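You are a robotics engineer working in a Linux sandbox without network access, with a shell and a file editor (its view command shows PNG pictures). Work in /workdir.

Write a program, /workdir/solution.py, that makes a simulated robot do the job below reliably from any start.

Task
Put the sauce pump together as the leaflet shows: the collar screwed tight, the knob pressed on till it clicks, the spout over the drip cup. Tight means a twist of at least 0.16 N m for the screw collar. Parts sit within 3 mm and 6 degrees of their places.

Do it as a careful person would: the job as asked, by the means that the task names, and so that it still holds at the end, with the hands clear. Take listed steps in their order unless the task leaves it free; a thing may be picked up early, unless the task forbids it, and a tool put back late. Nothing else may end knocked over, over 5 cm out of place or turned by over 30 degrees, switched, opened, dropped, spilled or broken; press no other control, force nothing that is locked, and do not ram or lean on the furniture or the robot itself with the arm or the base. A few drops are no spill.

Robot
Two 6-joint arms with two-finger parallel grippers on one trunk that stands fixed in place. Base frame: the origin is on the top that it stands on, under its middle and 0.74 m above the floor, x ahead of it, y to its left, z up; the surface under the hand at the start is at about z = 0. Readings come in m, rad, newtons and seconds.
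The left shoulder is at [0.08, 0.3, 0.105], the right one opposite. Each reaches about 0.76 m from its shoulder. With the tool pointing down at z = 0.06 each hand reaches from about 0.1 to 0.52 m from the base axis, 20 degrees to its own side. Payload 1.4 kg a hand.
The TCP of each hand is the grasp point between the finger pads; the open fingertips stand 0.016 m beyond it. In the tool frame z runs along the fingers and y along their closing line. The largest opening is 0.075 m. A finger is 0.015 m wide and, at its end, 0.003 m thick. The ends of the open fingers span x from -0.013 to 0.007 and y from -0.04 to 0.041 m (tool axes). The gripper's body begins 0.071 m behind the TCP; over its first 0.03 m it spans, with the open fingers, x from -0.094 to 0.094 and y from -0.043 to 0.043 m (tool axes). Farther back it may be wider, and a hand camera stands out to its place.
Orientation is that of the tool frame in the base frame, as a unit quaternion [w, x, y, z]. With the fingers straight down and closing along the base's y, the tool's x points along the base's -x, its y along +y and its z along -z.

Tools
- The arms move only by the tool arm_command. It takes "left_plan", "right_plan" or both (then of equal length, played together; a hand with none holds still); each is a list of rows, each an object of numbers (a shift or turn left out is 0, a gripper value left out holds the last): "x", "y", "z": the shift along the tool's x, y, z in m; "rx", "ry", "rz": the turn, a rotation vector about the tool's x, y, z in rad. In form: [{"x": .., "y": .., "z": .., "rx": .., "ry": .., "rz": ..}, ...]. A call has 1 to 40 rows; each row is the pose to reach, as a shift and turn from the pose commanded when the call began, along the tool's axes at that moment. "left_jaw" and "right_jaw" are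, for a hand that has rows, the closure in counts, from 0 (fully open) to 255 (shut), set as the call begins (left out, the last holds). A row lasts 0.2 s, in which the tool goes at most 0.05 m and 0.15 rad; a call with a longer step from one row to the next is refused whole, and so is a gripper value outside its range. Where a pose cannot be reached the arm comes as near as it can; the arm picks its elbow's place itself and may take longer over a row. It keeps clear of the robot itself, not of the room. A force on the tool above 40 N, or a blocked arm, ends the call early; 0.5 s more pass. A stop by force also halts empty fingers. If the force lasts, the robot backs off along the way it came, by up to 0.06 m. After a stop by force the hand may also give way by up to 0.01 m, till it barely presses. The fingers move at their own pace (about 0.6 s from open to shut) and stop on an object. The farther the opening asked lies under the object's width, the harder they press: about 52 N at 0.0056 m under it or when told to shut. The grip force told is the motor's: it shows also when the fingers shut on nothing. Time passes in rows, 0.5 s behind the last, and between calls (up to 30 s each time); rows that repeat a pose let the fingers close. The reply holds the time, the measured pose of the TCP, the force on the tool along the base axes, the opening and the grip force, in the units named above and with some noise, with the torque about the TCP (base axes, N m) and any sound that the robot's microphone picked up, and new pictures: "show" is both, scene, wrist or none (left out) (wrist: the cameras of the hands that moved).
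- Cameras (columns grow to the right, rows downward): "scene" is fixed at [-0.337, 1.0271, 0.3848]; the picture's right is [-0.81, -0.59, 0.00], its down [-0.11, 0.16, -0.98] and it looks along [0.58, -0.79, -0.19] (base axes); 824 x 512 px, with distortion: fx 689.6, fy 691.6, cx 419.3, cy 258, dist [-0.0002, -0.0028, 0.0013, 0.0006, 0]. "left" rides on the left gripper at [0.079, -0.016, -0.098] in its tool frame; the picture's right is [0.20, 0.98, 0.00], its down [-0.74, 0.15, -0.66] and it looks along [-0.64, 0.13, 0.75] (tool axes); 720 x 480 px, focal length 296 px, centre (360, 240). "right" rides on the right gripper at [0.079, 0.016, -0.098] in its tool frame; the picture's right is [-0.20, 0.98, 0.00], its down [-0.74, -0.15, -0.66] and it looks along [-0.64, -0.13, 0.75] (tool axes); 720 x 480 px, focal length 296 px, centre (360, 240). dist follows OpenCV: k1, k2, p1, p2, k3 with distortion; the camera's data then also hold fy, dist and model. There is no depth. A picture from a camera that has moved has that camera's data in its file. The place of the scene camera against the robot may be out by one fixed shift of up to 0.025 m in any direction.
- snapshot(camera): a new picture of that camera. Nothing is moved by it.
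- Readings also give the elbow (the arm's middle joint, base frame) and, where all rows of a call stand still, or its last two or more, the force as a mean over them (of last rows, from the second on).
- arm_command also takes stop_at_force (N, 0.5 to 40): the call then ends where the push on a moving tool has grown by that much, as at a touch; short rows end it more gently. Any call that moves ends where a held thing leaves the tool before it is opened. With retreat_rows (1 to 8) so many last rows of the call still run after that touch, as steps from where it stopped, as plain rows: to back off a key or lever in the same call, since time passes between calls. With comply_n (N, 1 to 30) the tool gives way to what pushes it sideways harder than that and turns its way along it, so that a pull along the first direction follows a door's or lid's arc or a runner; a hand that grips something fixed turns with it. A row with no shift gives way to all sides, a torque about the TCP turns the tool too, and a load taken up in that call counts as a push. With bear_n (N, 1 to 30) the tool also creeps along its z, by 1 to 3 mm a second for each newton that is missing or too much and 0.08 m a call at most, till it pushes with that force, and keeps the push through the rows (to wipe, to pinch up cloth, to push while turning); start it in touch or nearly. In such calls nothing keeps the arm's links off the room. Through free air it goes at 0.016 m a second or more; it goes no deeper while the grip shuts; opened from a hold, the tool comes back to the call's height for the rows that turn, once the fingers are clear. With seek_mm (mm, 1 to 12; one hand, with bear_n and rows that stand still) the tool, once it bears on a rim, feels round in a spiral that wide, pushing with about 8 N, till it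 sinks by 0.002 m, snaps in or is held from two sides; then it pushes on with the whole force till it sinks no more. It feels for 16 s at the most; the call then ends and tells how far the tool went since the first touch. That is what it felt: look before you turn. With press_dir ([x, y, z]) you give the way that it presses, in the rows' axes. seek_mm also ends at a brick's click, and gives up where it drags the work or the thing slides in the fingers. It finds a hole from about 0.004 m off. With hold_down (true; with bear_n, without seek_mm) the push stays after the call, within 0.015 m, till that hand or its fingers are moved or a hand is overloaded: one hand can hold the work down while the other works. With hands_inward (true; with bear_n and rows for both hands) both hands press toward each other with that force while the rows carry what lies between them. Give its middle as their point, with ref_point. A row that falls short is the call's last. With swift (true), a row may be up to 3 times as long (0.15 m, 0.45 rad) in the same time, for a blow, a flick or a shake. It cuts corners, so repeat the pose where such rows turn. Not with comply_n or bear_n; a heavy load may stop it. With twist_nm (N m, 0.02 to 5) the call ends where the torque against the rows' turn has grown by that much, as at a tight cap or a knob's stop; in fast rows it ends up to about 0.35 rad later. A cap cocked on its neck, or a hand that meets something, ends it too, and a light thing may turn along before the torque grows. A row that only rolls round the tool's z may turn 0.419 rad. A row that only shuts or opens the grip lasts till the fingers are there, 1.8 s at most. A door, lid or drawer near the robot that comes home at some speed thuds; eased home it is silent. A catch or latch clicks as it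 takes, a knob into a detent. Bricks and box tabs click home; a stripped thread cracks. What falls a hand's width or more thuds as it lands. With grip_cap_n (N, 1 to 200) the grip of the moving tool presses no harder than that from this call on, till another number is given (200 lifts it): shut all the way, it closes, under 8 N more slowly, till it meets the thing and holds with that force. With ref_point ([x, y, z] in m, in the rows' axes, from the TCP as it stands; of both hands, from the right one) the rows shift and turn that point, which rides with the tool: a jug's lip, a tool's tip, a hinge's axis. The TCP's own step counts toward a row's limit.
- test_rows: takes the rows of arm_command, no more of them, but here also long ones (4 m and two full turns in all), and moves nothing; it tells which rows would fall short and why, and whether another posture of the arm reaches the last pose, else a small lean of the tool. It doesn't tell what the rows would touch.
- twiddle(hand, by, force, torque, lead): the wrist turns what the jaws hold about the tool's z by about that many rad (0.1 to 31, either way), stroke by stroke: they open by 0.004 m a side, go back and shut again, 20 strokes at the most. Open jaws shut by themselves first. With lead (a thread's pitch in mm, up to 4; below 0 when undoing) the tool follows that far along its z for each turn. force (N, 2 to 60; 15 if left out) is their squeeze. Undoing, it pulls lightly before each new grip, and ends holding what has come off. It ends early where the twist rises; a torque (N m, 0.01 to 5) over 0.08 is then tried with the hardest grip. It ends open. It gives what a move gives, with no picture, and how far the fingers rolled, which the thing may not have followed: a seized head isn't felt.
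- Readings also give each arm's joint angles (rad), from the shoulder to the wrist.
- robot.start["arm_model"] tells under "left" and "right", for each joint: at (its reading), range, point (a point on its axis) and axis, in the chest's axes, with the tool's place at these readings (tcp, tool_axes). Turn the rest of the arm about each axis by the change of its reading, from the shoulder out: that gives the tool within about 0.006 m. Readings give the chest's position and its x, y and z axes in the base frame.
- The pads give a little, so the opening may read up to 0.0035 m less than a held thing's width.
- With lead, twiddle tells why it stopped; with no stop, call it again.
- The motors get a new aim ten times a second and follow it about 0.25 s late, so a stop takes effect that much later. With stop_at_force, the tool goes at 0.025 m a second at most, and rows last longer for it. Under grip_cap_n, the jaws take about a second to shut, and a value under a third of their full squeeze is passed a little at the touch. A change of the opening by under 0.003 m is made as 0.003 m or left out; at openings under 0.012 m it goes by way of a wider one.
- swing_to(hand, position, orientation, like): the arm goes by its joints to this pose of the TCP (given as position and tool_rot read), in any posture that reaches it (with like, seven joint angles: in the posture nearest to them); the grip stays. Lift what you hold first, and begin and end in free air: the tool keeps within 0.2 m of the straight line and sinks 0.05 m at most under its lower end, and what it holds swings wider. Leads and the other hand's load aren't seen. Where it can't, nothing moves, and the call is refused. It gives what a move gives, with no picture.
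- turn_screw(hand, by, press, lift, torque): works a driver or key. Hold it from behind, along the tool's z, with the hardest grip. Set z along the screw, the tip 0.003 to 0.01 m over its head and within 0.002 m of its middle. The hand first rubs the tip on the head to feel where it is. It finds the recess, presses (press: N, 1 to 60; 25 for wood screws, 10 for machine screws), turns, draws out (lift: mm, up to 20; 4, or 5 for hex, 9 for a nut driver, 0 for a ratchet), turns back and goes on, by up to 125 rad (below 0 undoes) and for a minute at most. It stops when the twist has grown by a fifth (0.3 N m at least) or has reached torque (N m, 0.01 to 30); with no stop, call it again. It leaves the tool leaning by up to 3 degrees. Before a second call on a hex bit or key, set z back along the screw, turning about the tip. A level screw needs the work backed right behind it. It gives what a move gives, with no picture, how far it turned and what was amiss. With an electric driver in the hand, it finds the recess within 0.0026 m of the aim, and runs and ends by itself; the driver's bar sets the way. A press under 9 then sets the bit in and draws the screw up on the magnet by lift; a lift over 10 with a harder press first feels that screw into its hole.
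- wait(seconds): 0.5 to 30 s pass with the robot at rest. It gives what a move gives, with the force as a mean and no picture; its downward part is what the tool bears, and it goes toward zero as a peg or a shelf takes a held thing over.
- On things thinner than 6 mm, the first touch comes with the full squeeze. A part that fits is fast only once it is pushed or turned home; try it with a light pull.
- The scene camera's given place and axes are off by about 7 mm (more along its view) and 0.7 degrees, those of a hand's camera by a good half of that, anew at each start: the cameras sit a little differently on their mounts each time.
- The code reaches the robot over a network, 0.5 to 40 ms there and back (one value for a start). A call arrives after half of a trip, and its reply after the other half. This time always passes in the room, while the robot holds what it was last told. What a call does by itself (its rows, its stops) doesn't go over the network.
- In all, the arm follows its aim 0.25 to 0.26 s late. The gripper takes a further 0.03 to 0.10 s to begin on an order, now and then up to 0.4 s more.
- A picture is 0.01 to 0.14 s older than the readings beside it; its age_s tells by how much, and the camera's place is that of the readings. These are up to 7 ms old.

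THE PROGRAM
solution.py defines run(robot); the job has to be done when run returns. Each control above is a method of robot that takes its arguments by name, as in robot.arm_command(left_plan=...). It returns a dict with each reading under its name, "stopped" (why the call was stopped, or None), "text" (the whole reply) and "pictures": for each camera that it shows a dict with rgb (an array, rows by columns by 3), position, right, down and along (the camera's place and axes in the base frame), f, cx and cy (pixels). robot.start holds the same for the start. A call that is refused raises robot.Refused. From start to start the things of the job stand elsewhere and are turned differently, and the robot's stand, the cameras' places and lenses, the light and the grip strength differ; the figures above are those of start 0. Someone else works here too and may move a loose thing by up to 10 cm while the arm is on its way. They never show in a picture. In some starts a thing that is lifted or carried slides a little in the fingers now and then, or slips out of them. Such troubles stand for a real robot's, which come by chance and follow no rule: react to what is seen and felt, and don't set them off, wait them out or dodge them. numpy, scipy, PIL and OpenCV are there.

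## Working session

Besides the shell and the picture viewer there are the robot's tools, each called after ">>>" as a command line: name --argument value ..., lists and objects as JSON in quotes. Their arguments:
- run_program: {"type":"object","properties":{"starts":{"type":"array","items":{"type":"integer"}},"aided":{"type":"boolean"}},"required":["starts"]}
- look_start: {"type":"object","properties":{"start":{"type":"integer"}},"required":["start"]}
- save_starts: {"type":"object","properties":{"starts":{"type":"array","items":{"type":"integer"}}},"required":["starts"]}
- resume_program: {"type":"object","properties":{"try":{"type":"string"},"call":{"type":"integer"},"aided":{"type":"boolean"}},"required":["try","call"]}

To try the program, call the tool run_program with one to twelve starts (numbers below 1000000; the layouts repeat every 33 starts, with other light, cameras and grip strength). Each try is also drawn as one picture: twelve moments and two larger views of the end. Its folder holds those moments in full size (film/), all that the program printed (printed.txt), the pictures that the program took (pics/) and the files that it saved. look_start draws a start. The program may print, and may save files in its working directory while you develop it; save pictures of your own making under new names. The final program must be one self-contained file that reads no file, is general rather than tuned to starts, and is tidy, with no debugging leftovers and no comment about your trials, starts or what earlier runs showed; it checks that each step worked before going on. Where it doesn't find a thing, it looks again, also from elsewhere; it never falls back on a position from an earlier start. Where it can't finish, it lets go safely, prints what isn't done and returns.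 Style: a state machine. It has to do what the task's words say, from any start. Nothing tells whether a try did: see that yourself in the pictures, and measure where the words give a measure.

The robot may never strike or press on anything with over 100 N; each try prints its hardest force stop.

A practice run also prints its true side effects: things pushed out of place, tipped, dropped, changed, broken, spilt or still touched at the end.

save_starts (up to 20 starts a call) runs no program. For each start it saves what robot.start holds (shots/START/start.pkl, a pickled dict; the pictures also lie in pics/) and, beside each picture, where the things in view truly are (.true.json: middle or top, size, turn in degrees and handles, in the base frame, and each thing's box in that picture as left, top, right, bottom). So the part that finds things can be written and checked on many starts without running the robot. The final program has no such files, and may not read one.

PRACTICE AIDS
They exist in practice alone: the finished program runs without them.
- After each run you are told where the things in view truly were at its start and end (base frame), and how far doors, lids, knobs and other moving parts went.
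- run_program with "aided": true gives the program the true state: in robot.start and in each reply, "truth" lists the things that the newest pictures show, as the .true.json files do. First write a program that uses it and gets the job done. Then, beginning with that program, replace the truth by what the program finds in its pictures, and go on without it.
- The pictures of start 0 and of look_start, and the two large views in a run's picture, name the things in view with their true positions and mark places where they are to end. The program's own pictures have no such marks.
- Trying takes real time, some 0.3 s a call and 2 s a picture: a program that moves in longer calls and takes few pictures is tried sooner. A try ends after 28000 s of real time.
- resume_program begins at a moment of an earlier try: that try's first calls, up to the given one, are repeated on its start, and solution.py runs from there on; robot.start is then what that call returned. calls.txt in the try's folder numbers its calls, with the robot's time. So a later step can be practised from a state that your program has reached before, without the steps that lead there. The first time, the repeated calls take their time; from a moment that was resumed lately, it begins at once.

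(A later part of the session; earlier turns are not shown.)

```bash
cd /workdir/dev/src; cat g_driver.py h_room.py
```

```text
# ---------------------------------------------------------------------------
# Driver: turns true joint angles into the robot's rows.
# ---------------------------------------------------------------------------

STIFFNESS = np.array([380.0, 380.0, 380.0, 10.0, 10.0, 10.0])
LATE_ROWS = np.array([0, 0, 0, 0.6, 0.6, 0.6])
FRICTION = np.array([0.8, 2.8, 1.8, 9.0, 8.0, 9.0]) * 1e-3
WIDEST = 0.075


class Trouble(Exception):
    """A step cannot go on as planned."""


class NoWay(Trouble):
    """There is no clear way to a posture; nothing has moved."""


class Stopped(Trouble):
    """The robot has ended a motion early."""


class Driver:
    def __init__(self, robot, belief):
        self.robot, self.belief, self.reply, self.heard = robot, belief, robot.start, ""

    def call(self, arm, name, **arguments):
        before = arm.reading
        try:
            self.reply = getattr(self.robot, name)(**arguments)
        except self.robot.Refused as refusal:
            raise Trouble(f"refused: {refusal}") from None
        for each in self.belief.arms.values():
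            each.read(self.reply)
        travel = np.abs(arm.reading - before).max()
        self.belief.stirred(arm, travel, 0.9 * np.exp(-travel / 0.3))
        return self.reply

    @staticmethod
    def rows(arm, aims):
        here = arm.chain.forward(arm.aim)
        steps = [step_between(here, tool) for tool in arm.chain.forward(np.array(aims))]
        return [dict(zip(("x", "y", "z", "rx", "ry", "rz"), map(float, step))) for step in steps]

    def play(self, arm, aims, opening=None, **options):
        """One row for each aim. Raises Stopped where the robot stops or falls short."""
        if opening is not None:
            options[f"{arm.side}_jaw"] = int(round(255 * np.clip(1 - opening / WIDEST, 0, 1)))
        for first in range(0, len(aims), 40):
            some = aims[first:first + 40]
            reply = self.call(arm, "arm_command", **{f"{arm.side}_plan": self.rows(arm, some)}, **options)
            self.heard += str(reply.get("heard") or "")
            arm.aim = some[-1]
            if reply["stopped"] or "out of reach" in reply["text"]:
                arm.aim, arm.aim_known, arm.sides = arm.reading, False, np.zeros(6)
                raise Stopped(reply["stopped"] or "out of reach")

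    @staticmethod
    def paced(arm, corners, pace):
        """Aims from the present one through some corners, starting and ending gently."""
        corners = np.array([arm.aim, *corners])
        fine = np.concatenate([corners[:1]] + [np.linspace(a, b, 13)[1:] for a, b in zip(corners, corners[1:])])
        tools = arm.chain.forward(fine)
        shifts = np.linalg.norm(np.diff(tools[:, :3, 3], axis=0), axis=1) / 0.042
        turns = np.linalg.norm(turn_vector(np.swapaxes(tools[:-1, :3, :3], 1, 2) @ tools[1:, :3, :3]), axis=1) / 0.13
        way = np.r_[0, np.cumsum(np.maximum(shifts, turns) / pace + 1e-9)]
        speeds = np.ones(int(way[-1] + 1.9))
        speeds[0] = speeds[-1] = 0.55
        marks = np.cumsum(speeds) * way[-1] / speeds.sum()
        return list(np.array([np.interp(marks, way, column) for column in fine.T]).T)

    @staticmethod
    def aims(arm, postures, wrench=np.zeros(6)):
        """Aims that bring the joints through some postures and bear a wrench, and the ways they last turn."""
        if not np.isfinite(postures).all():
            raise Trouble("out of reach")
        aims, sides, here = [], arm.sides, arm.joints()
        for q in postures:
            turning = np.abs(q - here) > 2e-3
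            sides, here = np.where(turning, np.sign(q - here), sides), np.where(turning, q, here)
            torques = arm.chain.twists(q).T @ wrench
            aims.append(q - arm.joints() + arm.reading + arm.sag + sides * FRICTION + torques / STIFFNESS)
        return aims, sides

    def follow(self, arm, postures, pace=1.0, wrench=None, pause=False, **options):
        """Go through some postures: in free air, where the sag is learnt anew, or else with a wrench.

        With pause, the arm comes to rest before the small step to the last posture.
        """
        aims, arm.sides = self.aims(arm, postures, np.zeros(6) if wrench is None else wrench)
        path = self.paced(arm, aims[:-1], pace) + [aims[-2]] * 2 + [(aims[-2] + aims[-1]) / 2] if pause else \
            self.paced(arm, aims, pace)
        path = np.array([arm.aim] + path + [aims[-1]] * 3)
        if pace < 0.5:
            path += LATE_ROWS * np.gradient(path, axis=0)
        self.play(arm, path[1:], **options)
        if wrench is None:
            arm.sag = arm.aim - arm.reading - arm.sides * FRICTION

    def force(self, arm):
        return np.array(self.reply.get(f"{arm.side}_mean force", self.reply[f"{arm.side}_wrist_force"]))

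    def twist(self, arm):
        return self.reply[f"{arm.side}_ft_torque"][2]

    def stay(self, arm, count, **options):
        self.play(arm, [arm.aim] * count, **options)

    def pin(self, arm):
        """In free air, make sure that the robot aims where this program thinks it does."""
        if not arm.aim_known:
            tool = arm.chain.forward(arm.aim)
            x, y, z, w = map(float, Rotation.from_matrix(tool[:3, :3]).as_quat())
            with contextlib.suppress(Trouble):
                reply = self.call(arm, "swing_to", hand=arm.side, position=tool[:3, 3].tolist(),
                                  orientation=[w, x, y, z])
                arm.aim_known = not reply["stopped"]

    def allows(self, arm, postures):
        """Whether the robot itself would go through these postures."""
        aims = self.paced(arm, self.aims(arm, postures)[0], 2.0)
        rows = self.rows(arm, aims[::-1][::len(aims) // 40 + 1][::-1])
        try:
            return "fall short" not in self.robot.test_rows(**{f"{arm.side}_plan": rows})["text"]
        except self.robot.Refused:
            return False

    def picture(self, arm):
        return Picture(self.robot.snapshot(camera=arm.side)["pictures"][arm.side], arm)


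# ---------------------------------------------------------------------------
# Room: what the arms must keep clear of, and routes between two postures.
# ---------------------------------------------------------------------------

MARGIN = 22 * MM
AROUND_THINGS = 0.17
FINGER_BALLS = np.array([(x, radius + aside, z, radius) for z, radius, aside, xs in (
    (14.7, 1.5, 0, (-6, 0, 5.8)), (8, 2, 0, (-8, -1, 5)), (0, 2.5, 0, (-13, -4, 5)), (-9, 3.5, 0, (-19, -7, 4)),
    (-20, 5.5, 0, (-27, -12, 3)), (-33, 8, 0, (-40, -20, 1)), (-48, 12, 1, (-58, -30, -2)), (-60, 11, 3, (-85,)))
    for x in xs]) * MM
PALM_BALLS = np.array([(x, y, -76, 14) for x in (-84, -57, -30, -3) for y in (-54, -18, 0, 18, 54)]
                      + [(-45, 0, -108, 40), (15, 0, -112, 16), (45, -8, -112, 14), (82, -16, -112, 21)]) * MM
LINK_BALLS = [(link, np.array([x, 0, z]) * MM, radius * MM) for link, x, z, radius in (
    (0, 2, -76, 50), (0, 15, -10, 52), (1, 20, 48, 45), (1, 20, 125, 40), (1, 20, 190, 45), (1, 20, 264, 52),
    (2, 70, 310, 50), (2, 135, 324, 38), (2, 200, 324, 38), (2, 265, 324, 48), (3, 339, 360, 46), (4, 355, 324, 44))]


def outward(arm, point):
    return np.arctan2(*(point - arm.chain.root)[1::-1])


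def ring_posture(arm, bearing, radius, height, tilt, roll=0.0, lean=0.0):
    """A posture round the arm's own foot; angles are in degrees and mirrored for the right arm."""
    bearing, roll, lean = arm.chain.sign * DEG * np.array([bearing, roll, lean])
    rotation = tool_rotation(bearing, tilt * DEG) @ about(EX, lean) @ about(EZ, roll)
    place = arm.chain.root * [1, 1, 0] + [radius * np.cos(bearing), radius * np.sin(bearing), height]
    return arm.joints_for(pose(place, rotation))


def ease(q):
    """The room that postures leave to the joints' ends and to the stretched elbow."""
    return np.minimum(joint_room(q), np.nan_to_num(q[..., 2] - 0.6) / 2.5)


def apart(a, a_radii, b, b_radii, least=-1.0):
    """The clearance between sets of balls, as far as they are over some size."""
    a, a_radii, b, b_radii = (a[:, a_radii > least], a_radii[a_radii > least],
                              b[:, b_radii > least], b_radii[b_radii > least])
    squares = (a ** 2).sum(2)[..., None] + (b ** 2).sum(2)[:, None] - 2 * a @ np.swapaxes(b, 1, 2)
    return (np.sqrt(np.abs(squares)) - a_radii[:, None] - b_radii).min((1, 2))


@functools.lru_cache(maxsize=None)
def load_balls(shape):
    balls = np.r_[np.c_[shape.points, np.abs(shape.radii)], np.pad(np.concatenate(shape.hulls), ((0, 0), (0, 1)))]
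    balls = balls[np.argsort(-np.linalg.norm(balls[:, :3] - shape.middle, axis=1) - balls[:, 3])]
    return balls[np.unique(np.floor(balls[:, :3] / (shape.reach / 2.5)), axis=0, return_index=True)[1]]


class Room:
    """Walls are not seen: the arms keep to where the robot stands and where things of the job are."""

    def __init__(self, belief):
        self.belief = belief
        self.ground = [(x, y) for x in (-0.25, 0.5) for y in (-0.41, 0.41)]
        for arm in belief.arms.values():
            centres, radii = self.balls(arm, arm.joints()[None], arm.opening)
            for centre, radius in zip(centres[0], radii):
                self.widen(centre, radius)

    def widen(self, centre, radius):
        points = np.r_[self.ground, centre[:2] + radius * about(EZ, np.arange(8) * np.pi / 4)[:, :2, 0]]
        hull = ConvexHull(points)
        self.ground, self.fence = points[hull.vertices], hull.equations

    def open_up(self):
        for body in self.belief.known():
            if body.name != "leaflet":
                self.widen(moved(body.world(), body.shape.middle[None])[0], AROUND_THINGS)

    @staticmethod
    def hand_balls(arm, opening):
        fingers = FINGER_BALLS + [0, opening / 2, 0, 0]
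        return np.r_[fingers, fingers * [1, -1, 1, 1], PALM_BALLS * [1, arm.chain.sign, 1, 1]]

    def balls(self, arm, q, opening, load=None):
        """The balls that make up an arm in some postures: its links, its hand and its load."""
        links, hand = [arm.foot() @ link for link in arm.chain.links(q)], self.hand_balls(arm, opening)
        if load is not None:
            balls = load_balls(load.shape)
            hand = np.r_[hand, np.c_[moved(load.pose, balls[:, :3]), balls[:, 3]]]
        centres = [moved(links[link], (arm.chain.root + centre)[None]) for link, centre, _ in LINK_BALLS]
        return (np.concatenate(centres + [moved(links[-1] @ arm.chain.tool, hand[:, :3])], axis=1),
                np.r_[[radius for _, _, radius in LINK_BALLS], hand[:, 3]])

    @staticmethod
    def gap(centres, radii, shape, place):
        """The clearance between a shape and each set of balls, as far as it is under 40 mm."""
        local = moved(inverse(place), centres.reshape(-1, 3)).reshape(centres.shape)
        gaps = np.maximum(shape.low - local, local - shape.high).max(2) - radii
        rows, columns = np.nonzero(gaps < 0.04)
        for first in range(0, len(rows), 8000):
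            some = rows[first:first + 8000], columns[first:first + 8000]
            gaps[some] = np.maximum(gaps[some], shape.distance(local[some]) - radii[some[1]])
        return gaps.min(1)

    def clearances(self, arm, q, opening, load=None, near=(), without=(), alone=False):
        """For each posture, the clearance from the table and the near things, and that from all else."""
        if len(q) > 600:
            return np.concatenate([self.clearances(arm, q[k:k + 600], opening, load, near, without, alone)
                                   for k in range(0, len(q), 600)], axis=1)
        all_centres, all_radii = self.balls(arm, q, opening, load)
        centres, radii, hand = all_centres[:, 5:], all_radii[5:], slice(len(LINK_BALLS), None)
        close = (centres[..., 2] - radii).min(1)
        far = np.minimum(MARGIN - ((centres[..., :2] @ self.fence[:, :2].T + self.fence[:, 2]).max(2) + radii).max(1),
                         self.gap(centres, radii, TRUNK, np.eye(4)))
        for body in self.belief.known():
            if not body.rests_on(arm) and body not in without:
                gaps = self.gap(centres, radii, body.shape, body.world())
                close, far = (np.minimum(close, gaps), far) if body in near else (close, np.minimum(far, gaps))
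        far = np.minimum(far, apart(all_centres[:, hand], all_radii[hand], all_centres[:, :5], all_radii[:5] - 5 * MM))
        other = self.belief.other(arm)
        others, other_radii = self.balls(other, other.joints()[None], other.opening, self.belief.held(other))
        some = slice(2 if alone else None)
        return np.array([close, np.minimum(far, apart(centres, radii, others[:, some], other_radii[some], 5 * MM))])

    def raised(self, arm, q):
        """Postures above this one, leant outward or drawn in as far as the height needs."""
        tool, high = arm.tool_at(q), ring_posture(arm, 0, 0.25, 0.28, 30)
        way = about(EZ, outward(arm, tool[:3, 3]))
        tools = np.array([pose(tool[:3, 3] + way @ [-back, 0, up], turn(-lean * DEG * way[:, 1]) @ tool[:3, :3])
                          for up, lean in ((0.025, 0), (0.03, 8), (0.06, 0), (0.06, 15), (0.1, 10), (0.1, 25),
                                           (0.15, 20), (0.15, 35), (0.2, 40)) for back in (-0.06, 0, 0.05, 0.12)])
        blends = [q + part * (high - q) * [0, 1, 1, 1, 1, 0] for part in (0.3, 0.6, 1)]
        postures = np.r_[q[None], arm.joints_for(tools), blends]
        return postures[np.r_[True, ease(postures[1:]) > 0.03]]

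    def routes(self, arm, goal, opening):
        """Ways to a posture, each as the postures to pass; the short and clear ones come first."""
        start, load = arm.joints(), self.belief.held(arm)
        ends = np.array([start, goal])
        end_places, end_gaps = arm.tool_at(ends)[:, :3, 3], self.clearances(arm, ends, opening, load).min(0)

        def lack(a, b):
            count = int(np.max(np.abs(b - a) @ [0.4, 0.4, 0.4, 0.25, 0.2, 0.12]) / 0.025) + 3
            q = (a[:, None] + np.linspace(0, 1, count)[:, None] * (b - a)[:, None]).reshape(-1, 6)
            away = np.linalg.norm(arm.tool_at(q)[:, None, :3, 3] - end_places, axis=2)
            need = np.minimum((end_gaps - MM + 0.3 * away).min(1), MARGIN)
            return (need - self.clearances(arm, q, opening, load).min(0)).reshape(len(a), -1).max(1).clip(0)

        def length(a, b):
            return np.linalg.norm((b - a) * [1, 1, 1, 0.6, 0.6, 0.3], axis=-1)

        if not lack(ends[:1], ends[1:])[0]:
            yield [goal]
        stops = []
        for end in ends:
            postures = self.raised(arm, end)
            stops.append((postures, lack(np.tile(end, (len(postures), 1)), postures)))
        (firsts, first_lack), (lasts, last_lack) = stops
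        i, j = np.indices((len(firsts), len(lasts))).reshape(2, -1)
        lacks = np.maximum(first_lack[i], last_lack[j])
        lengths = 1.2 * (length(start, firsts[i]) + length(lasts[j], goal)) + length(firsts[i], lasts[j])
        order, fair = np.argsort(lengths + 300 * lacks), []
        for some in (order[:20], order[20:100], order[100:500:5]):
            if len(some):
                lacks[some] = np.maximum(lacks[some], lack(firsts[i[some]], lasts[j[some]]))
                yield from ([firsts[i[k]], lasts[j[k]], goal] for k in some[lacks[some] == 0][:4])
                fair += [k for k in some if 0 < lacks[k] < 0.5 * MARGIN]
        yield from ([firsts[i[k]], lasts[j[k]], goal] for k in sorted(fair, key=lambda k: lacks[k])[:4])
```

```bash
cd /workdir/dev/src; cat i_planner.py
```

```text
# ---------------------------------------------------------------------------
# Planner: which hand takes a part, and how, so that it can also put it in.
# ---------------------------------------------------------------------------

HOVER = 6 * MM
STANDOFF = 45 * MM
ROD_TIP = 85 * MM * EZ
ROUND = (0,)
ACROSS = (90, 270)


def holds(points, azimuths, width, depths=(0, 4, 7, 10), tilts=np.arange(-45, 61, 7.5), leans=(0,), cost=0.0):
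    """Ways to hold a part: the tool's pose on it, the width between the pads, and a cost.

    The pads meet the part at a point that lies some depth beyond the TCP.
    """
    found = []
    for point, azimuth, depth, tilt, lean in itertools.product(points, azimuths, depths, tilts, leans):
        rotation = about(EY, lean * DEG) @ tool_rotation(azimuth * DEG, tilt * DEG)
        price = cost + 0.6 * (depth / 10) ** 2 + ((tilt - 5) / 35) ** 2 + (lean / 35) ** 2
        found.append((pose((np.array(point) - depth * rotation[:, 2]) * MM, rotation), width * MM, price))
    return found


class Step:
    """One step of the leaflet. Lengths are in millimetres; heights count from the part's seat.

    seat: where the part ends on its carrier. gates: the heights at which it meets a narrow opening.
    drops: the heights at which the hand may let go. rest: the height at which it first bears.
    over_rod: it is threaded over the plunger's rod, whose tip is the first gate.
    play: the spread of its seated pose, sideways and up (mm), in tilt and in yaw (degrees).
    """

    def __init__(self, name, carrier, seat, gates, drops, squeeze, ways, rest=0.0, over_rod=False,
                 play=(0.7, 0.4, 0.4, 1.2)):
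        self.name, self.carrier, self.over_rod, self.squeeze = name, carrier, over_rod, squeeze
        self.seat, self.rest = pose(np.array(seat) * MM), rest * MM
        self.play = spread(np.take(play, [0, 0, 1]), np.take(play, [2, 2, 3]))
        self.gates, self.drops = np.array(gates) * MM, np.array(drops) * MM
        self.grips, self.widths, self.costs = (np.array(column) for column in zip(*ways))
        period = KINDS[name].period or 15 * DEG
        self.twins = pose(rotation=about(EZ, np.arange(round(2 * np.pi / period)) * period))
        if name == "spring":
            self.twins = np.r_[self.twins, self.twins @ pose((0, 0, 0.062), about(EX, np.pi))]


STEPS = [
    Step("cup", "base", (0, -66.7, 12.8), [5.4], (0, 1.5), 30,
         holds([(0, 0, 15)], (90,), 58, (8, 10, 12)) + holds([(0, 0, 15)], (0,), 49.6, (8, 11), cost=0.3)
         + holds([(0, -12, 15), (0, 12, 15)], (90,), 58, (8, 11), cost=0.8)),
    Step("jar", "base", (0, 30, 12.8), [24.2], (0,), 30,
         holds([(0, 0, 80)], (90,), 58, (0,))
         + holds([(0, y, z) for y in (-20, 0, 20) for z in (65, 88)], (90,), 58, (0,), cost=0.5)),
    Step("lid", "jar", (0, 0, 92), [8], (0, 2, 3.5, 5), 40, holds([(0, 0, 11)], ACROSS, 58, (10, 11.5, 13))),
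    Step("barrel", "lid", (0, 22, -72), [86, 10], (0, 3, 5, 6.5), 50,
         holds([(0, 0, 89)], range(0, 90, 15), 48, (10, 11.5, 13))),
    Step("ball", "barrel", (0, 0, 3), [101], (101, 103), 20, holds([(0, 0, 8)], ROUND, 15.6, (9.5, 11, 12.5))),
    Step("spring", "barrel", (0, 0, 5), [99], (56, 62, 68, 74, 81), 15,
         holds([(0, 0, 50), (0, 0, 40)], ROUND, 22.6, (0, 6, 10))
         + holds([(0, 0, 50), (0, 0, 31)], ROUND, 22.6, (3, 7), (-90, -75, -60, 45, 60, 75, 90), cost=0.3)),
    Step("plunger", "barrel", (0, 0, 67.4), [36.6], (3, 8, 14), 40,
         holds([(0, 0, 70), (0, 0, 60), (0, 0, 50)], ROUND, 10, (0,)), play=(0.4, 1.5, 2, 0.1)),
    Step("collar", "barrel", (0, 0, 93.7), [58.7, 46], (0,), 50, holds([(0, 0, 11)], ROUND, 42, (8, 9.5, 11)),
         rest=8.8, over_rod=True),
    Step("ring", "collar", (0, 0, 18.2), [40.5], (0, 10, 20), 20,
         holds([(0, 0, 7.5)], ROUND, 25.8, (10, 11.5, 13)), over_rod=True),
    Step("knob", "plunger", (0, 0, 76), [9], (0,), 50, holds([(0, 0, 18.5)], ROUND, 39.6), rest=6, over_rod=True,
         play=(0.4, 3, 1, 0.1)),
    Step("spout", "lid", (0, -34, -72), [86, 10], (0,), 50,
         holds([(0, 0, 108)], range(0, 360, 15), 12, (0, 5), np.arange(0, 76, 7.5))
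         + holds([(0, -16, 132), (0, -34, 132)], ACROSS, 12, (0,), np.arange(-45, 46, 15), range(-45, 46, 15), 0.5)),
]


def spun(tool, place, angles):
    """A tool pose turned about the vertical through a place."""
    axis = pose(place[:3, 3])
    return axis @ pose(rotation=about(EZ, angles)) @ inverse(axis) @ tool


def spare(width):
    """How wide the fingers open round a part."""
    return min(width + 22 * MM, WIDEST)


class Plan:
    """One carry: the hand, its grip on the part, and the part's twin pose that it takes hold of."""

    def __init__(self, cost, arm, grip, width, twin, relay=None):
        self.cost, self.arm, self.grip, self.width, self.twin, self.relay = cost, arm, grip, width, twin, relay

    def like(self, other):
        turned = step_between(self.twin @ self.grip, other.twin @ other.grip)[3:]
        return self.arm is other.arm and np.linalg.norm(turned) < 20 * DEG


class Goal:
    """Where a carried part is to go. Heights count from its seat there, as in a step."""

    def __init__(self, carrier, seat, twin, gates=(0.0,), drop=0.0, rest=0.0, rod=None):
        self.carrier, self.seat, self.twin, self.rod = carrier, seat, twin, rod
        self.gates, self.floor, self.bears = np.array(gates), max(drop, rest), drop <= rest
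        self.aside, self.askew = np.zeros(3), 0.0
        if rod:
            self.gates += self.tip()[2] - self.home()[2, 3] - gates[0]

    def tip(self):
        return moved(self.rod.world(), ROD_TIP[None])[0]

    def home(self):
        return self.seat if self.carrier is None else self.carrier.world() @ self.seat

    def place(self, height):
        """The part's pose at some height; near the tip of a leaning rod, it is over that tip."""
        home = self.home()
        rotation = about(EZ, self.askew) @ (about(EZ, yaw_of(home)) if self.rod else home[:3, :3])
        place = pose(home[:3, 3] + height * EZ, rotation) @ self.twin
        if self.rod:
            share = np.clip(1 + (height - self.gates[-1] + 6 * MM) / 0.02, 0, 1)
            place[:2, 3] += share * (self.tip() - place[:3, 3])[:2]
        return shifted(place, self.aside)


class Planner:
    def __init__(self, belief, room):
        self.belief, self.room, self.bodies = belief, room, belief.bodies

    def seat(self, step):
        return self.bodies[step.carrier].world() @ step.seat

    def assembly(self):
        return [body for body in self.belief.known() if body.name == "base" or body.rests_on(self.bodies["base"])]

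    def rise(self, step, place):
        """How far a part must go straight up from a place to come free."""
        holder, over_seat = self.bodies["holder"], place[:3, 3] - self.seat(step)[:3, 3]
        if np.linalg.norm(over_seat[:2]) < 0.012:
            return max(step.gates[0] + HOVER - over_seat[2], 0.01)
        x, y, _ = (inverse(holder.world()) @ place)[:3, 3] if holder.known() else (1, 1, 1)
        return (62 if step.name == "spout" else 30 if abs(x) < 0.11 and abs(y) < 0.04 else 18) * MM

    def hidden(self, body, place, eyes):
        """For each eye, the share of a part at some place that other things hide."""
        points = np.tile(moved(place, body.kind.core), (len(eyes), 1))
        material = np.zeros(len(points))
        for other in self.belief.known():
            back = inverse(other.world())
            if other is not body and other.shape.distance(moved(back, points[:1]))[0] < 0.12:
                material += other.shape.material(moved(back, points), moved(back, eyes).repeat(len(body.kind.core), 0))
        return (material > MM).reshape(len(eyes), -1).mean(1)

    def prices(self, arm, body, grips, widths, places, rise, near, exact=True):
        """What it costs to hold a part with each grip at each place, to come and go, and to lift it."""
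        tools = places[None] @ grips[:, None]
        q = arm.joints_for(np.array([tools, shifted(tools, rise / 2 * EZ), shifted(tools, rise * EZ),
                                     tools @ pose(-STANDOFF / 2 * EZ), tools @ pose(-STANDOFF * EZ)]))
        room = ease(q).min(0)
        prices = np.where(room > 0.025, 3 * np.clip(1 - room / 0.15, 0, 1) ** 2, np.inf)
        prices += np.nan_to_num(0.1 * q[0, ..., 5] ** 2 + 0.5 * (q[0, ..., 4] - np.pi / 2) ** 2
                                + 1.5 * np.clip(1.2 - q[0, ..., 2], 0, 1))
        for width in np.unique(widths) if exact else ():
            i, j = np.nonzero(np.isfinite(prices) & (widths == width)[:, None])
            for stage, opening in ((0, spare(width)), (0, width), (1, width), (2, width), (3, spare(width)),
                                   (4, spare(width))):
                if len(i):
                    close, far = self.room.clearances(arm, q[stage, i, j], opening, None, near, [body], alone=True)
                    price = np.where((close > MM) & (far > 4 * MM), 0.8 * np.clip(1 - far / 0.02, 0, 1) ** 2
                                     + 0.15 * np.clip(1 - close / 0.004, 0, 1), np.inf)
                    prices[i, j] += price
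                    i, j = i[np.isfinite(price)], j[np.isfinite(price)]
        return prices

    def fitting(self, arm, step):
        """The grips in which the hand does not meet the part amiss, with their widths and costs."""
        fine, shape = np.ones(len(step.grips), bool), KINDS[step.name].shape
        for width in np.unique(step.widths):
            for opening, back in ((width + 3 * MM, 0), (spare(width), STANDOFF / 3), (spare(width), STANDOFF / 1.5)):
                balls, some = self.room.hand_balls(arm, opening), np.flatnonzero(step.widths == width)
                centres = moved(step.grips[some], balls[:, :3] - back * EZ)
                fine[some] &= self.room.gap(centres, balls[:, 3], shape, np.eye(4)) > 0.7 * MM
        return step.grips[fine], step.widths[fine], step.costs[fine]

    def resting(self, arm, step, grips, widths, place, exact=True, rise=None):
        """The prices of holding a part that rests at a place, for each grip and twin."""
        body, places = self.bodies[step.name], place @ step.twins
        near = [each for each in self.belief.known() if each.name == "holder"]
        near += self.assembly() if body.rests_on(self.bodies["base"]) else []
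        prices = self.prices(arm, body, grips, widths, places, rise or self.rise(step, place), near, exact)
        i, j = np.nonzero(np.isfinite(prices))
        for back in (0, STANDOFF) if exact and len(i) else ():
            prices[i, j] += 1.5 * self.hidden(body, place, (places[j] @ grips[i] @ shifted(arm.mount, -back * EZ))[:, :3, 3])
        return prices

    def seating(self, arm, step, grips, widths):
        """The prices of putting a part in, for each grip, twin and drop."""
        places, near = self.seat(step) @ step.twins, self.assembly()
        return np.stack([self.prices(arm, self.bodies[step.name], grips, widths, shifted(places, drop * EZ),
                                     step.gates[0] + HOVER + 8 * MM - drop, near) + 0.25 * k
                         for k, drop in enumerate(step.drops)], axis=2)

    def relays(self, step, ends):
        """Places to put a part down: free spots or the spout's socket, those first that suit some sets of grips."""
        body, holder = self.bodies[step.name], self.bodies["holder"]
        yaws = np.arange(0, body.kind.period or 1e-3, 30 * DEG)
        if body.name == "spout":
            places = [holder.world() @ upright(*SOCKET, yaw) for yaw in yaws if holder.known()]
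        else:
            spots = np.array(list(itertools.product(np.arange(0.11, 0.46, 0.03), np.arange(-0.42, 0.43, 0.03), [0.005])))
            things = [(each.shape, each.world()) for each in self.belief.known() if each is not body]
            gaps = np.min([self.room.gap(spots[:, None], np.zeros(1), *thing)
                           for thing in things + [(TRUNK, np.eye(4))]], axis=0)
            radius = np.linalg.norm(np.concatenate(body.shape.hulls)[:, :2], axis=1).max()
            places = [upright(x, y, 0, yaw) @ rest for x, y, _ in spots[gaps > radius + 0.025]
                      for rest in body.kind.rests for yaw in (yaws if rest is STANDING else np.arange(4) * np.pi / 4)]
        places = [places[k] for k in np.random.default_rng(0).permutation(len(places))[:200]]
        roughs = [sum(min(map(min, self.via(step, place, holders, False))) for holders in ends) for place in places]
        return [places[k] for k in np.argsort(roughs)[:60] if np.isfinite(roughs[k])]

    def via(self, step, place, holders, exact=True):
        return [costs + self.resting(arm, step, grips, widths, place, exact).min(1)
                for arm, grips, widths, costs, *_ in holders]

    def plans(self, step):
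        """The ways to bring a part on: straight to its seat, or else by way of a relay."""
        takes, puts, plans, relays = [], [], [], []
        for arm in self.belief.arms.values():
            grips, widths, costs = self.fitting(arm, step)
            take = self.resting(arm, step, grips, widths, self.bodies[step.name].world())
            put = self.seating(arm, step, grips, widths).min((1, 2))
            plans += self.best(arm, step, grips, widths, take + (costs + put)[:, None])
            for holders, prices in ((takes, take.min(1)), (puts, put)):
                some = [k for k in np.argsort(costs + prices)[:40] if np.isfinite(prices[k])]
                if some:
                    holders.append((arm, grips[some], widths[some], (costs + prices)[some], take[some].argmin(1)))
        if takes and puts and min([plan.cost for plan in plans], default=np.inf) > 4:
            for place in self.relays(step, (takes, puts)):
                for (arm, grips, widths, _, twins), prices in zip(takes, self.via(step, place, takes)):
                    k = prices.argmin()
                    cost = prices[k] + (min(map(min, self.via(step, place, puts))) if np.isfinite(prices[k]) else 0)
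                    if np.isfinite(cost):
                        relays.append(Plan(cost + 2.5, arm, grips[k], widths[k], step.twins[twins[k]], place))
                if len(relays) >= 10:
                    break
        return plans + relays

    @staticmethod
    def best(arm, step, grips, widths, prices):
        """The plans with the lowest of some prices for each grip and twin."""
        pairs = zip(*np.unravel_index(np.argsort(prices, axis=None)[:80], prices.shape))
        return [Plan(prices[k, j], arm, grips[k], widths[k], step.twins[j]) for k, j in pairs if np.isfinite(prices[k, j])]

    def fastenings(self, step):
        """The ways to take hold of a part that is on its seat but not yet fast: the more upright, the better."""
        plans = []
        for arm in self.belief.arms.values():
            grips, widths, costs = self.fitting(arm, step)
            prices = self.resting(arm, step, grips, widths, self.seat(step), rise=step.rest + HOVER)
            plans += self.best(arm, step, grips, widths, prices + (costs + 20 * (1 + grips[:, 2, 2]))[:, None])
        return plans

    def sweep(self, arm, body, opening):
        """How far the hand can turn about a seated part's axis: clockwise (below zero) and back."""
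        angles = np.arange(-240, 241, 5) * DEG
        q = arm.joints_for(spun(arm.world(), body.world(), angles))
        fine = ease(q) > min(0.06, ease(arm.joints()) - 0.01)
        fine[fine] = self.room.clearances(arm, q[fine], opening, near=self.assembly())[1] > 8 * MM
        return (angles[~fine & (angles < 0)].max(initial=angles[0]) + 5 * DEG,
                angles[~fine & (angles > 0)].min(initial=angles[-1]) - 5 * DEG)

    def spot(self, arm, step, plan):
        """Where the part in a hand can be put down."""
        holders = [(arm, inverse(self.bodies[step.name].pose)[None], np.array([plan.width]), np.zeros(1))]
        for place in self.relays(step, [holders]):
            if self.via(step, place, holders)[0][0] < 2.5:
                return place
        return None

    def goals(self, arm, step, plan):
        """Where the part in a hand may go from there, the best first."""
        grips, widths = inverse(self.bodies[step.name].pose)[None], np.array([plan.width])
        planned, found = (plan.twin @ plan.grip)[None], []
        rod = self.bodies["plunger"] if step.over_rod else None
        for extra, grips in ((0, grips), (20, planned)):
            if plan.relay is None:
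                prices = self.seating(arm, step, grips, widths)[0]
                found += [(prices[k, j] + extra, Goal(self.bodies[step.carrier], step.seat, step.twins[k], step.gates,
                                                      step.drops[j], step.rest, rod))
                          for k, j in zip(*np.nonzero(np.isfinite(prices)))]
            else:
                prices = self.resting(arm, step, grips, widths, plan.relay)[0]
                holder = self.bodies["holder"] if step.name == "spout" else None
                seat = plan.relay if holder is None else inverse(holder.world()) @ plan.relay
                found += [(prices[k] + extra, Goal(holder, seat, step.twins[k], [0.05 if holder else 0.0]))
                          for k in np.flatnonzero(np.isfinite(prices))]
        return [goal for _, goal in sorted(found, key=lambda each: each[0])]
```

```bash
cd /workdir/dev/src; cat j_hands.py
```

```text
# ---------------------------------------------------------------------------
# Hands: travelling, looking, and bringing the tool to a pose by eye.
# ---------------------------------------------------------------------------

BACK_OFF = np.array([6, 7, 9, 12, 8, 12]) * 1e-3
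SLIDES = (spread([1.5, 0.2, 1.5], [0.7, 3, 0.7]), spread([5, 0.3, 5], [2, 9, 3]))
NO_WRENCH = np.zeros(6)
EMPTY = 3 * MM
LOOKOUTS = [(bearing, *ring, roll) for bearing in range(-90, 91, 12) for roll in (-90, -45, 0, 45, 90)
            for ring in ((0.22, 0.225, 18), (0.25, 0.27, 28), (0.31, 0.23, 23), (0.36, 0.26, 32), (0.43, 0.24, 35))]
PARKS = [(bearing, *ring) for bearing in range(-30, 91, 10) for ring in ((0.2, 0.26, 27), (0.27, 0.28, 31))]


def push(force, point):
    """The wrench of a force that acts at a point."""
    return np.r_[force, np.cross(point, force)]


def middle_of(body):
    return moved(body.world(), body.shape.middle[None])[0]


class Hands:
    def __init__(self, robot):
        self.belief = Belief(robot.start)
        self.driver, self.room = Driver(robot, self.belief), Room(self.belief)
        self.lenses = {arm: Picture(robot.start["pictures"][side], arm) for side, arm in self.belief.arms.items()}

    def clear(self, arm, postures, opening, least):
        """Which postures are in easy reach and at some distance from everything."""
        fine = ease(postures) > 0.03
        fine[fine] = self.room.clearances(arm, postures[fine], opening, self.belief.held(arm)).min(0) > least
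        return fine

    def travel(self, arm, goal, opening=None, back_off=None):
        """Go to a posture by a clear way, if need be by way of a small step back from it."""
        if joint_room(goal) < 0:
            raise NoWay("out of reach")
        ending = [] if back_off is None else [goal]
        for route in self.room.routes(arm, goal + back_off if ending else goal, max(arm.opening, opening or 0)):
            if self.driver.allows(arm, route + ending):
                self.driver.follow(arm, route + ending, pause=bool(ending), opening=opening)
                return
        raise NoWay("no clear way")

    def slide(self, arm, tool, wrench=None, speed=0.03, **options):
        """Bring the tool straight to a pose."""
        count = int(np.linalg.norm(step_between(arm.world(), tool) * [1, 1, 1, 0.1, 0.1, 0.1]) / 0.008) + 1
        self.driver.follow(arm, arm.joints_for(between(arm.world(), tool, count)), speed / 0.21, wrench, **options)

    def rise(self, arm):
        """Leave a place about which nothing is known, upward and leaning outward as the height needs."""
        tool = arm.world()
        across = about(EZ, outward(arm, tool[:3, 3]))[:, 1]
        tools = [pose(tool[:3, 3] + up * EZ, turn(-lean * DEG * across) @ tool[:3, :3])
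                 for up, lean in ((0.025, 3), (0.05, 9), (0.085, 17), (0.12, 25))]
        self.driver.follow(arm, arm.joints_for(np.array(tools)))
        self.driver.pin(arm)

    def back_out(self, arm):
        """Draw the open fingers back along themselves, as far as the arm can follow."""
        tools = between(arm.world(), arm.world() @ pose(-STANDOFF * EZ), 5)
        tools = tools[np.cumprod(joint_room(arm.joints_for(tools)) > 0.01) > 0]
        if len(tools):
            self.slide(arm, tools[-1], speed=0.05)
        self.driver.pin(arm)

    def open(self, arm, width):
        """Open the fingers round a part of some width, without wedging them."""
        self.driver.stay(arm, 3, opening=spare(width))
        if arm.opening < spare(width) - 4 * MM:
            self.driver.stay(arm, 3)
        if arm.opening < spare(width) - 4 * MM:
            self.driver.stay(arm, 3, opening=max(arm.opening - 4 * MM, width + 3 * MM))

    def make_way(self, arm, tool):
        """Park the other arm where it is well clear of this one's work at some pose."""
        other, q = self.belief.other(arm), arm.joints_for(tool)
        if joint_room(q) < 0:
            raise NoWay("out of reach")
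        centres, radii = self.room.balls(arm, self.room.raised(arm, q)[::4], WIDEST)
        parks = np.array([other.joints()] + [ring_posture(other, *park) for park in PARKS])
        parks = parks[np.r_[True, self.clear(other, parks[1:], other.opening, MARGIN)]]
        gaps = np.array([apart(centres, radii, *self.room.balls(other, q[None], other.opening), 9 * MM).min()
                         for q in parks])
        merits = np.minimum(gaps, 0.1) - 0.01 * np.abs(parks - parks[0]).max(1) + 0.015 * (np.arange(len(parks)) == 0)
        if merits.argmax():
            self.travel(other, parks[merits.argmax()])

    def park(self, arm):
        """Draw a hand back to a place near its own foot that is well clear of all things."""
        parks = np.array([ring_posture(arm, *park) for park in PARKS])
        parks = parks[self.clear(arm, parks, arm.opening, MARGIN)]
        places = np.array([middle_of(body) for body in self.belief.known() if body.name != "leaflet"]).reshape(-1, 3)
        gaps = np.linalg.norm(arm.tool_at(parks)[:, None, :3, 3] - places, axis=2).min(1, initial=0.25)
        for k in np.argsort(0.02 * np.abs(parks - arm.joints()).max(1) - gaps)[:5]:
            with contextlib.suppress(NoWay):
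                return self.travel(arm, parks[k])

    def sights(self, arm, postures, points):
        """How much of some points the camera would see from each posture."""
        lens, local = self.lenses[arm], moved(inverse(arm.camera_at(postures)), points)
        pixels = lens.project(local)
        columns, rows = np.moveaxis(np.clip(pixels, 0, lens.size - 1).astype(int), -1, 0)
        return ((local[..., 2] > 0.05) & lens.inside(pixels, 15) & (lens.hand[rows, columns] == 0)).mean(1)

    def look(self, arm, *wanted):
        """Take a picture and learn from the things near by; the wanted ones may have moved. Tells how all fit."""
        load, fits = self.belief.held(arm), {}
        if load is not None and arm.opening < EMPTY:
            raise Trouble("it has slipped out of the fingers")
        self.picture, eye = self.driver.picture(arm), arm.camera_at(arm.joints())[:3, 3]
        if load is None and arm.opening > WIDEST - MM:
            self.belief.observe_fingers(self.picture)
        for body in sorted(self.belief.known(), key=lambda each: (each is not load, -each.shape.reach)):
            if body is load:
                self.belief.loosen(body, carried(body.pose, SLIDES[0] / 100))
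                fits[body] = self.belief.fit(self.picture, body, [carried(body.pose, slide) for slide in SLIDES])
            elif body in wanted:
                leeway = resting_doubt(body.world(), 6, 6) if body.carrier is None else spread([2, 2, 4], 3)
                fits[body] = self.belief.fit(self.picture, body, [leeway])
            elif body.name != "leaflet" and np.linalg.norm(middle_of(body) - eye) < 0.33:
                fits[body] = self.belief.fit(self.picture, body)
        self.last = " ".join(f"{b.name[:3]}{f.quality:.2f}/{f.count:.0f}" for b, f in fits.items() if f.count)  # dbg
        return fits

    def missing(self):
        """The loose things that have twice not been where they were thought to be."""
        return [body for body in self.belief.known() if body.carrier is None and body.misses >= 2]

    def watch(self, arm, body):
        """Look, and make sure that a thing and its loose neighbours are where they are thought to be."""
        if not self.look(arm, body)[body].good and body.carrier is None:
            body.misses = 2
        if self.missing():
            raise Trouble(f"the {self.missing()[0].name} is not where it was")

    def look_round(self, place, reach, count, *wanted):
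        """Look from several sides at what lies round a place; gives the fits after each picture."""
        points = np.array([place + reach * np.array([*way, 0]) for way in itertools.product((-0.7, 0, 0.7), repeat=2)])
        options, been = [], []
        for arm in self.belief.arms.values():
            if self.belief.held(arm) is None:
                postures = np.array([ring_posture(arm, *lookout) for lookout in LOOKOUTS])
                postures = postures[self.clear(arm, postures, arm.opening, MARGIN)]
                eyes = arm.camera_at(postures)[:, :3, 3]
                merits = self.sights(arm, postures, points) / np.linalg.norm(eyes - place, axis=1)
                options += zip(merits, itertools.repeat(arm), postures, eyes)
        for merit, arm, q, eye in sorted(options, key=lambda option: -option[0])[:150]:
            if len(been) < count and merit > 0 and all(np.linalg.norm(eye - other) > 0.07 for other in been):
                with contextlib.suppress(NoWay):
                    self.travel(arm, q)
                    been.append(eye)
                    yield self.look(arm, *wanted)

    def look_down(self, arm, point):
        """Look at a point from straight above."""
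        heading = outward(arm, point)
        rotations = np.array([tool_rotation(heading + aside * DEG, tilt * DEG) @ about(EX, lean * DEG) @ about(EZ, roll * DEG)
                              for aside, tilt, lean, roll in itertools.product(
                                  (-20, 0, 20), (5, 15, 25), (-30, -15, 0, 15, 30), (-110, -90, -70, 70, 90, 110))])
        postures = np.concatenate([arm.joints_for(pose((*point[:2], z) - rotations @ arm.mount[:3, 3], rotations))
                                   for z in (0.25, 0.28, 0.31)])
        postures = postures[self.clear(arm, postures, arm.opening, 0.015)]
        postures = postures[self.sights(arm, postures, point + 0.02 * np.r_[np.eye(3), -np.eye(3)]) == 1]
        for q in sorted(postures, key=lambda each: np.abs(each - arm.joints()).sum())[:6]:
            with contextlib.suppress(NoWay):
                self.travel(arm, q)
                return self.look(arm)
        return None

    @staticmethod
    def back_off(arm, tool, way):
        """A small step of each joint, against the way it turns when the tool goes on from a pose."""
        change = arm.joints_for(shifted(tool, 0.01 * way)) - arm.joints_for(tool)
        return -np.where(np.abs(change) > 1e-3, np.sign(change), 1) * BACK_OFF

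    def come_near(self, arm, tool, way, opening, body, above=0.0):
        """Go to a safe posture near a tool pose, with the hand over some height and a thing in sight."""
        goal, width = arm.joints_for(tool), opening or arm.opening
        postures = np.r_[self.room.raised(arm, goal),
                         arm.joints_for(np.array([shifted(tool, -back * way) for back in (0.015, 0.03, 0.05, 0.08)]))]
        postures = postures[self.clear(arm, postures, width, 8 * MM)]
        if not len(postures):
            raise NoWay("no room to come near")
        gaps = self.room.clearances(arm, postures, width, self.belief.held(arm)).min(0)
        tools = arm.tool_at(postures)
        costs = (np.linalg.norm(tools[:, :3, 3] - tool[:3, 3], axis=1) + 0.1 * np.abs(postures - goal).max(1)
                 + 12 * (MARGIN - gaps).clip(0) + 3 * (above - tools[:, 2, 3]).clip(0)
                 - 0.2 * self.sights(arm, postures, moved(body.world(), body.kind.core)))
        for k in np.argsort(costs)[:4]:
            with contextlib.suppress(NoWay):
                return self.travel(arm, postures[k], opening, self.back_off(arm, tool, way))
        raise NoWay("no clear way")

    def align(self, arm, goal, way, body, tolerance):
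        """Bring the tool to goal(), which may change with each look at a thing, ready to go on along a way.

        Each joint arrives turning as it will go on, so that its friction is the same each time.
        """
        back_off = self.back_off(arm, goal(), way)
        for attempt in range(7):
            q = arm.joints_for(goal())
            if np.abs(q - arm.joints()).max() > 0.08:
                self.travel(arm, q, back_off=back_off)
            else:
                self.driver.follow(arm, [q + back_off, q], pause=True)
            self.watch(arm, body)
            point = body.pose[:3, 3] if body.carrier is arm else np.zeros(3)
            miss = moved(arm.world(), point[None])[0] - moved(goal(), point[None])[0]
            aside, askew = np.linalg.norm(np.cross(miss, way)), np.linalg.norm(step_between(arm.world(), goal())[3:])
            print(f"   align {miss / MM} {askew / DEG:.1f}", self.last)  # dbg
            if max(aside / tolerance, askew / (1.2 * DEG)) < 1 + attempt / 4:
                break
```

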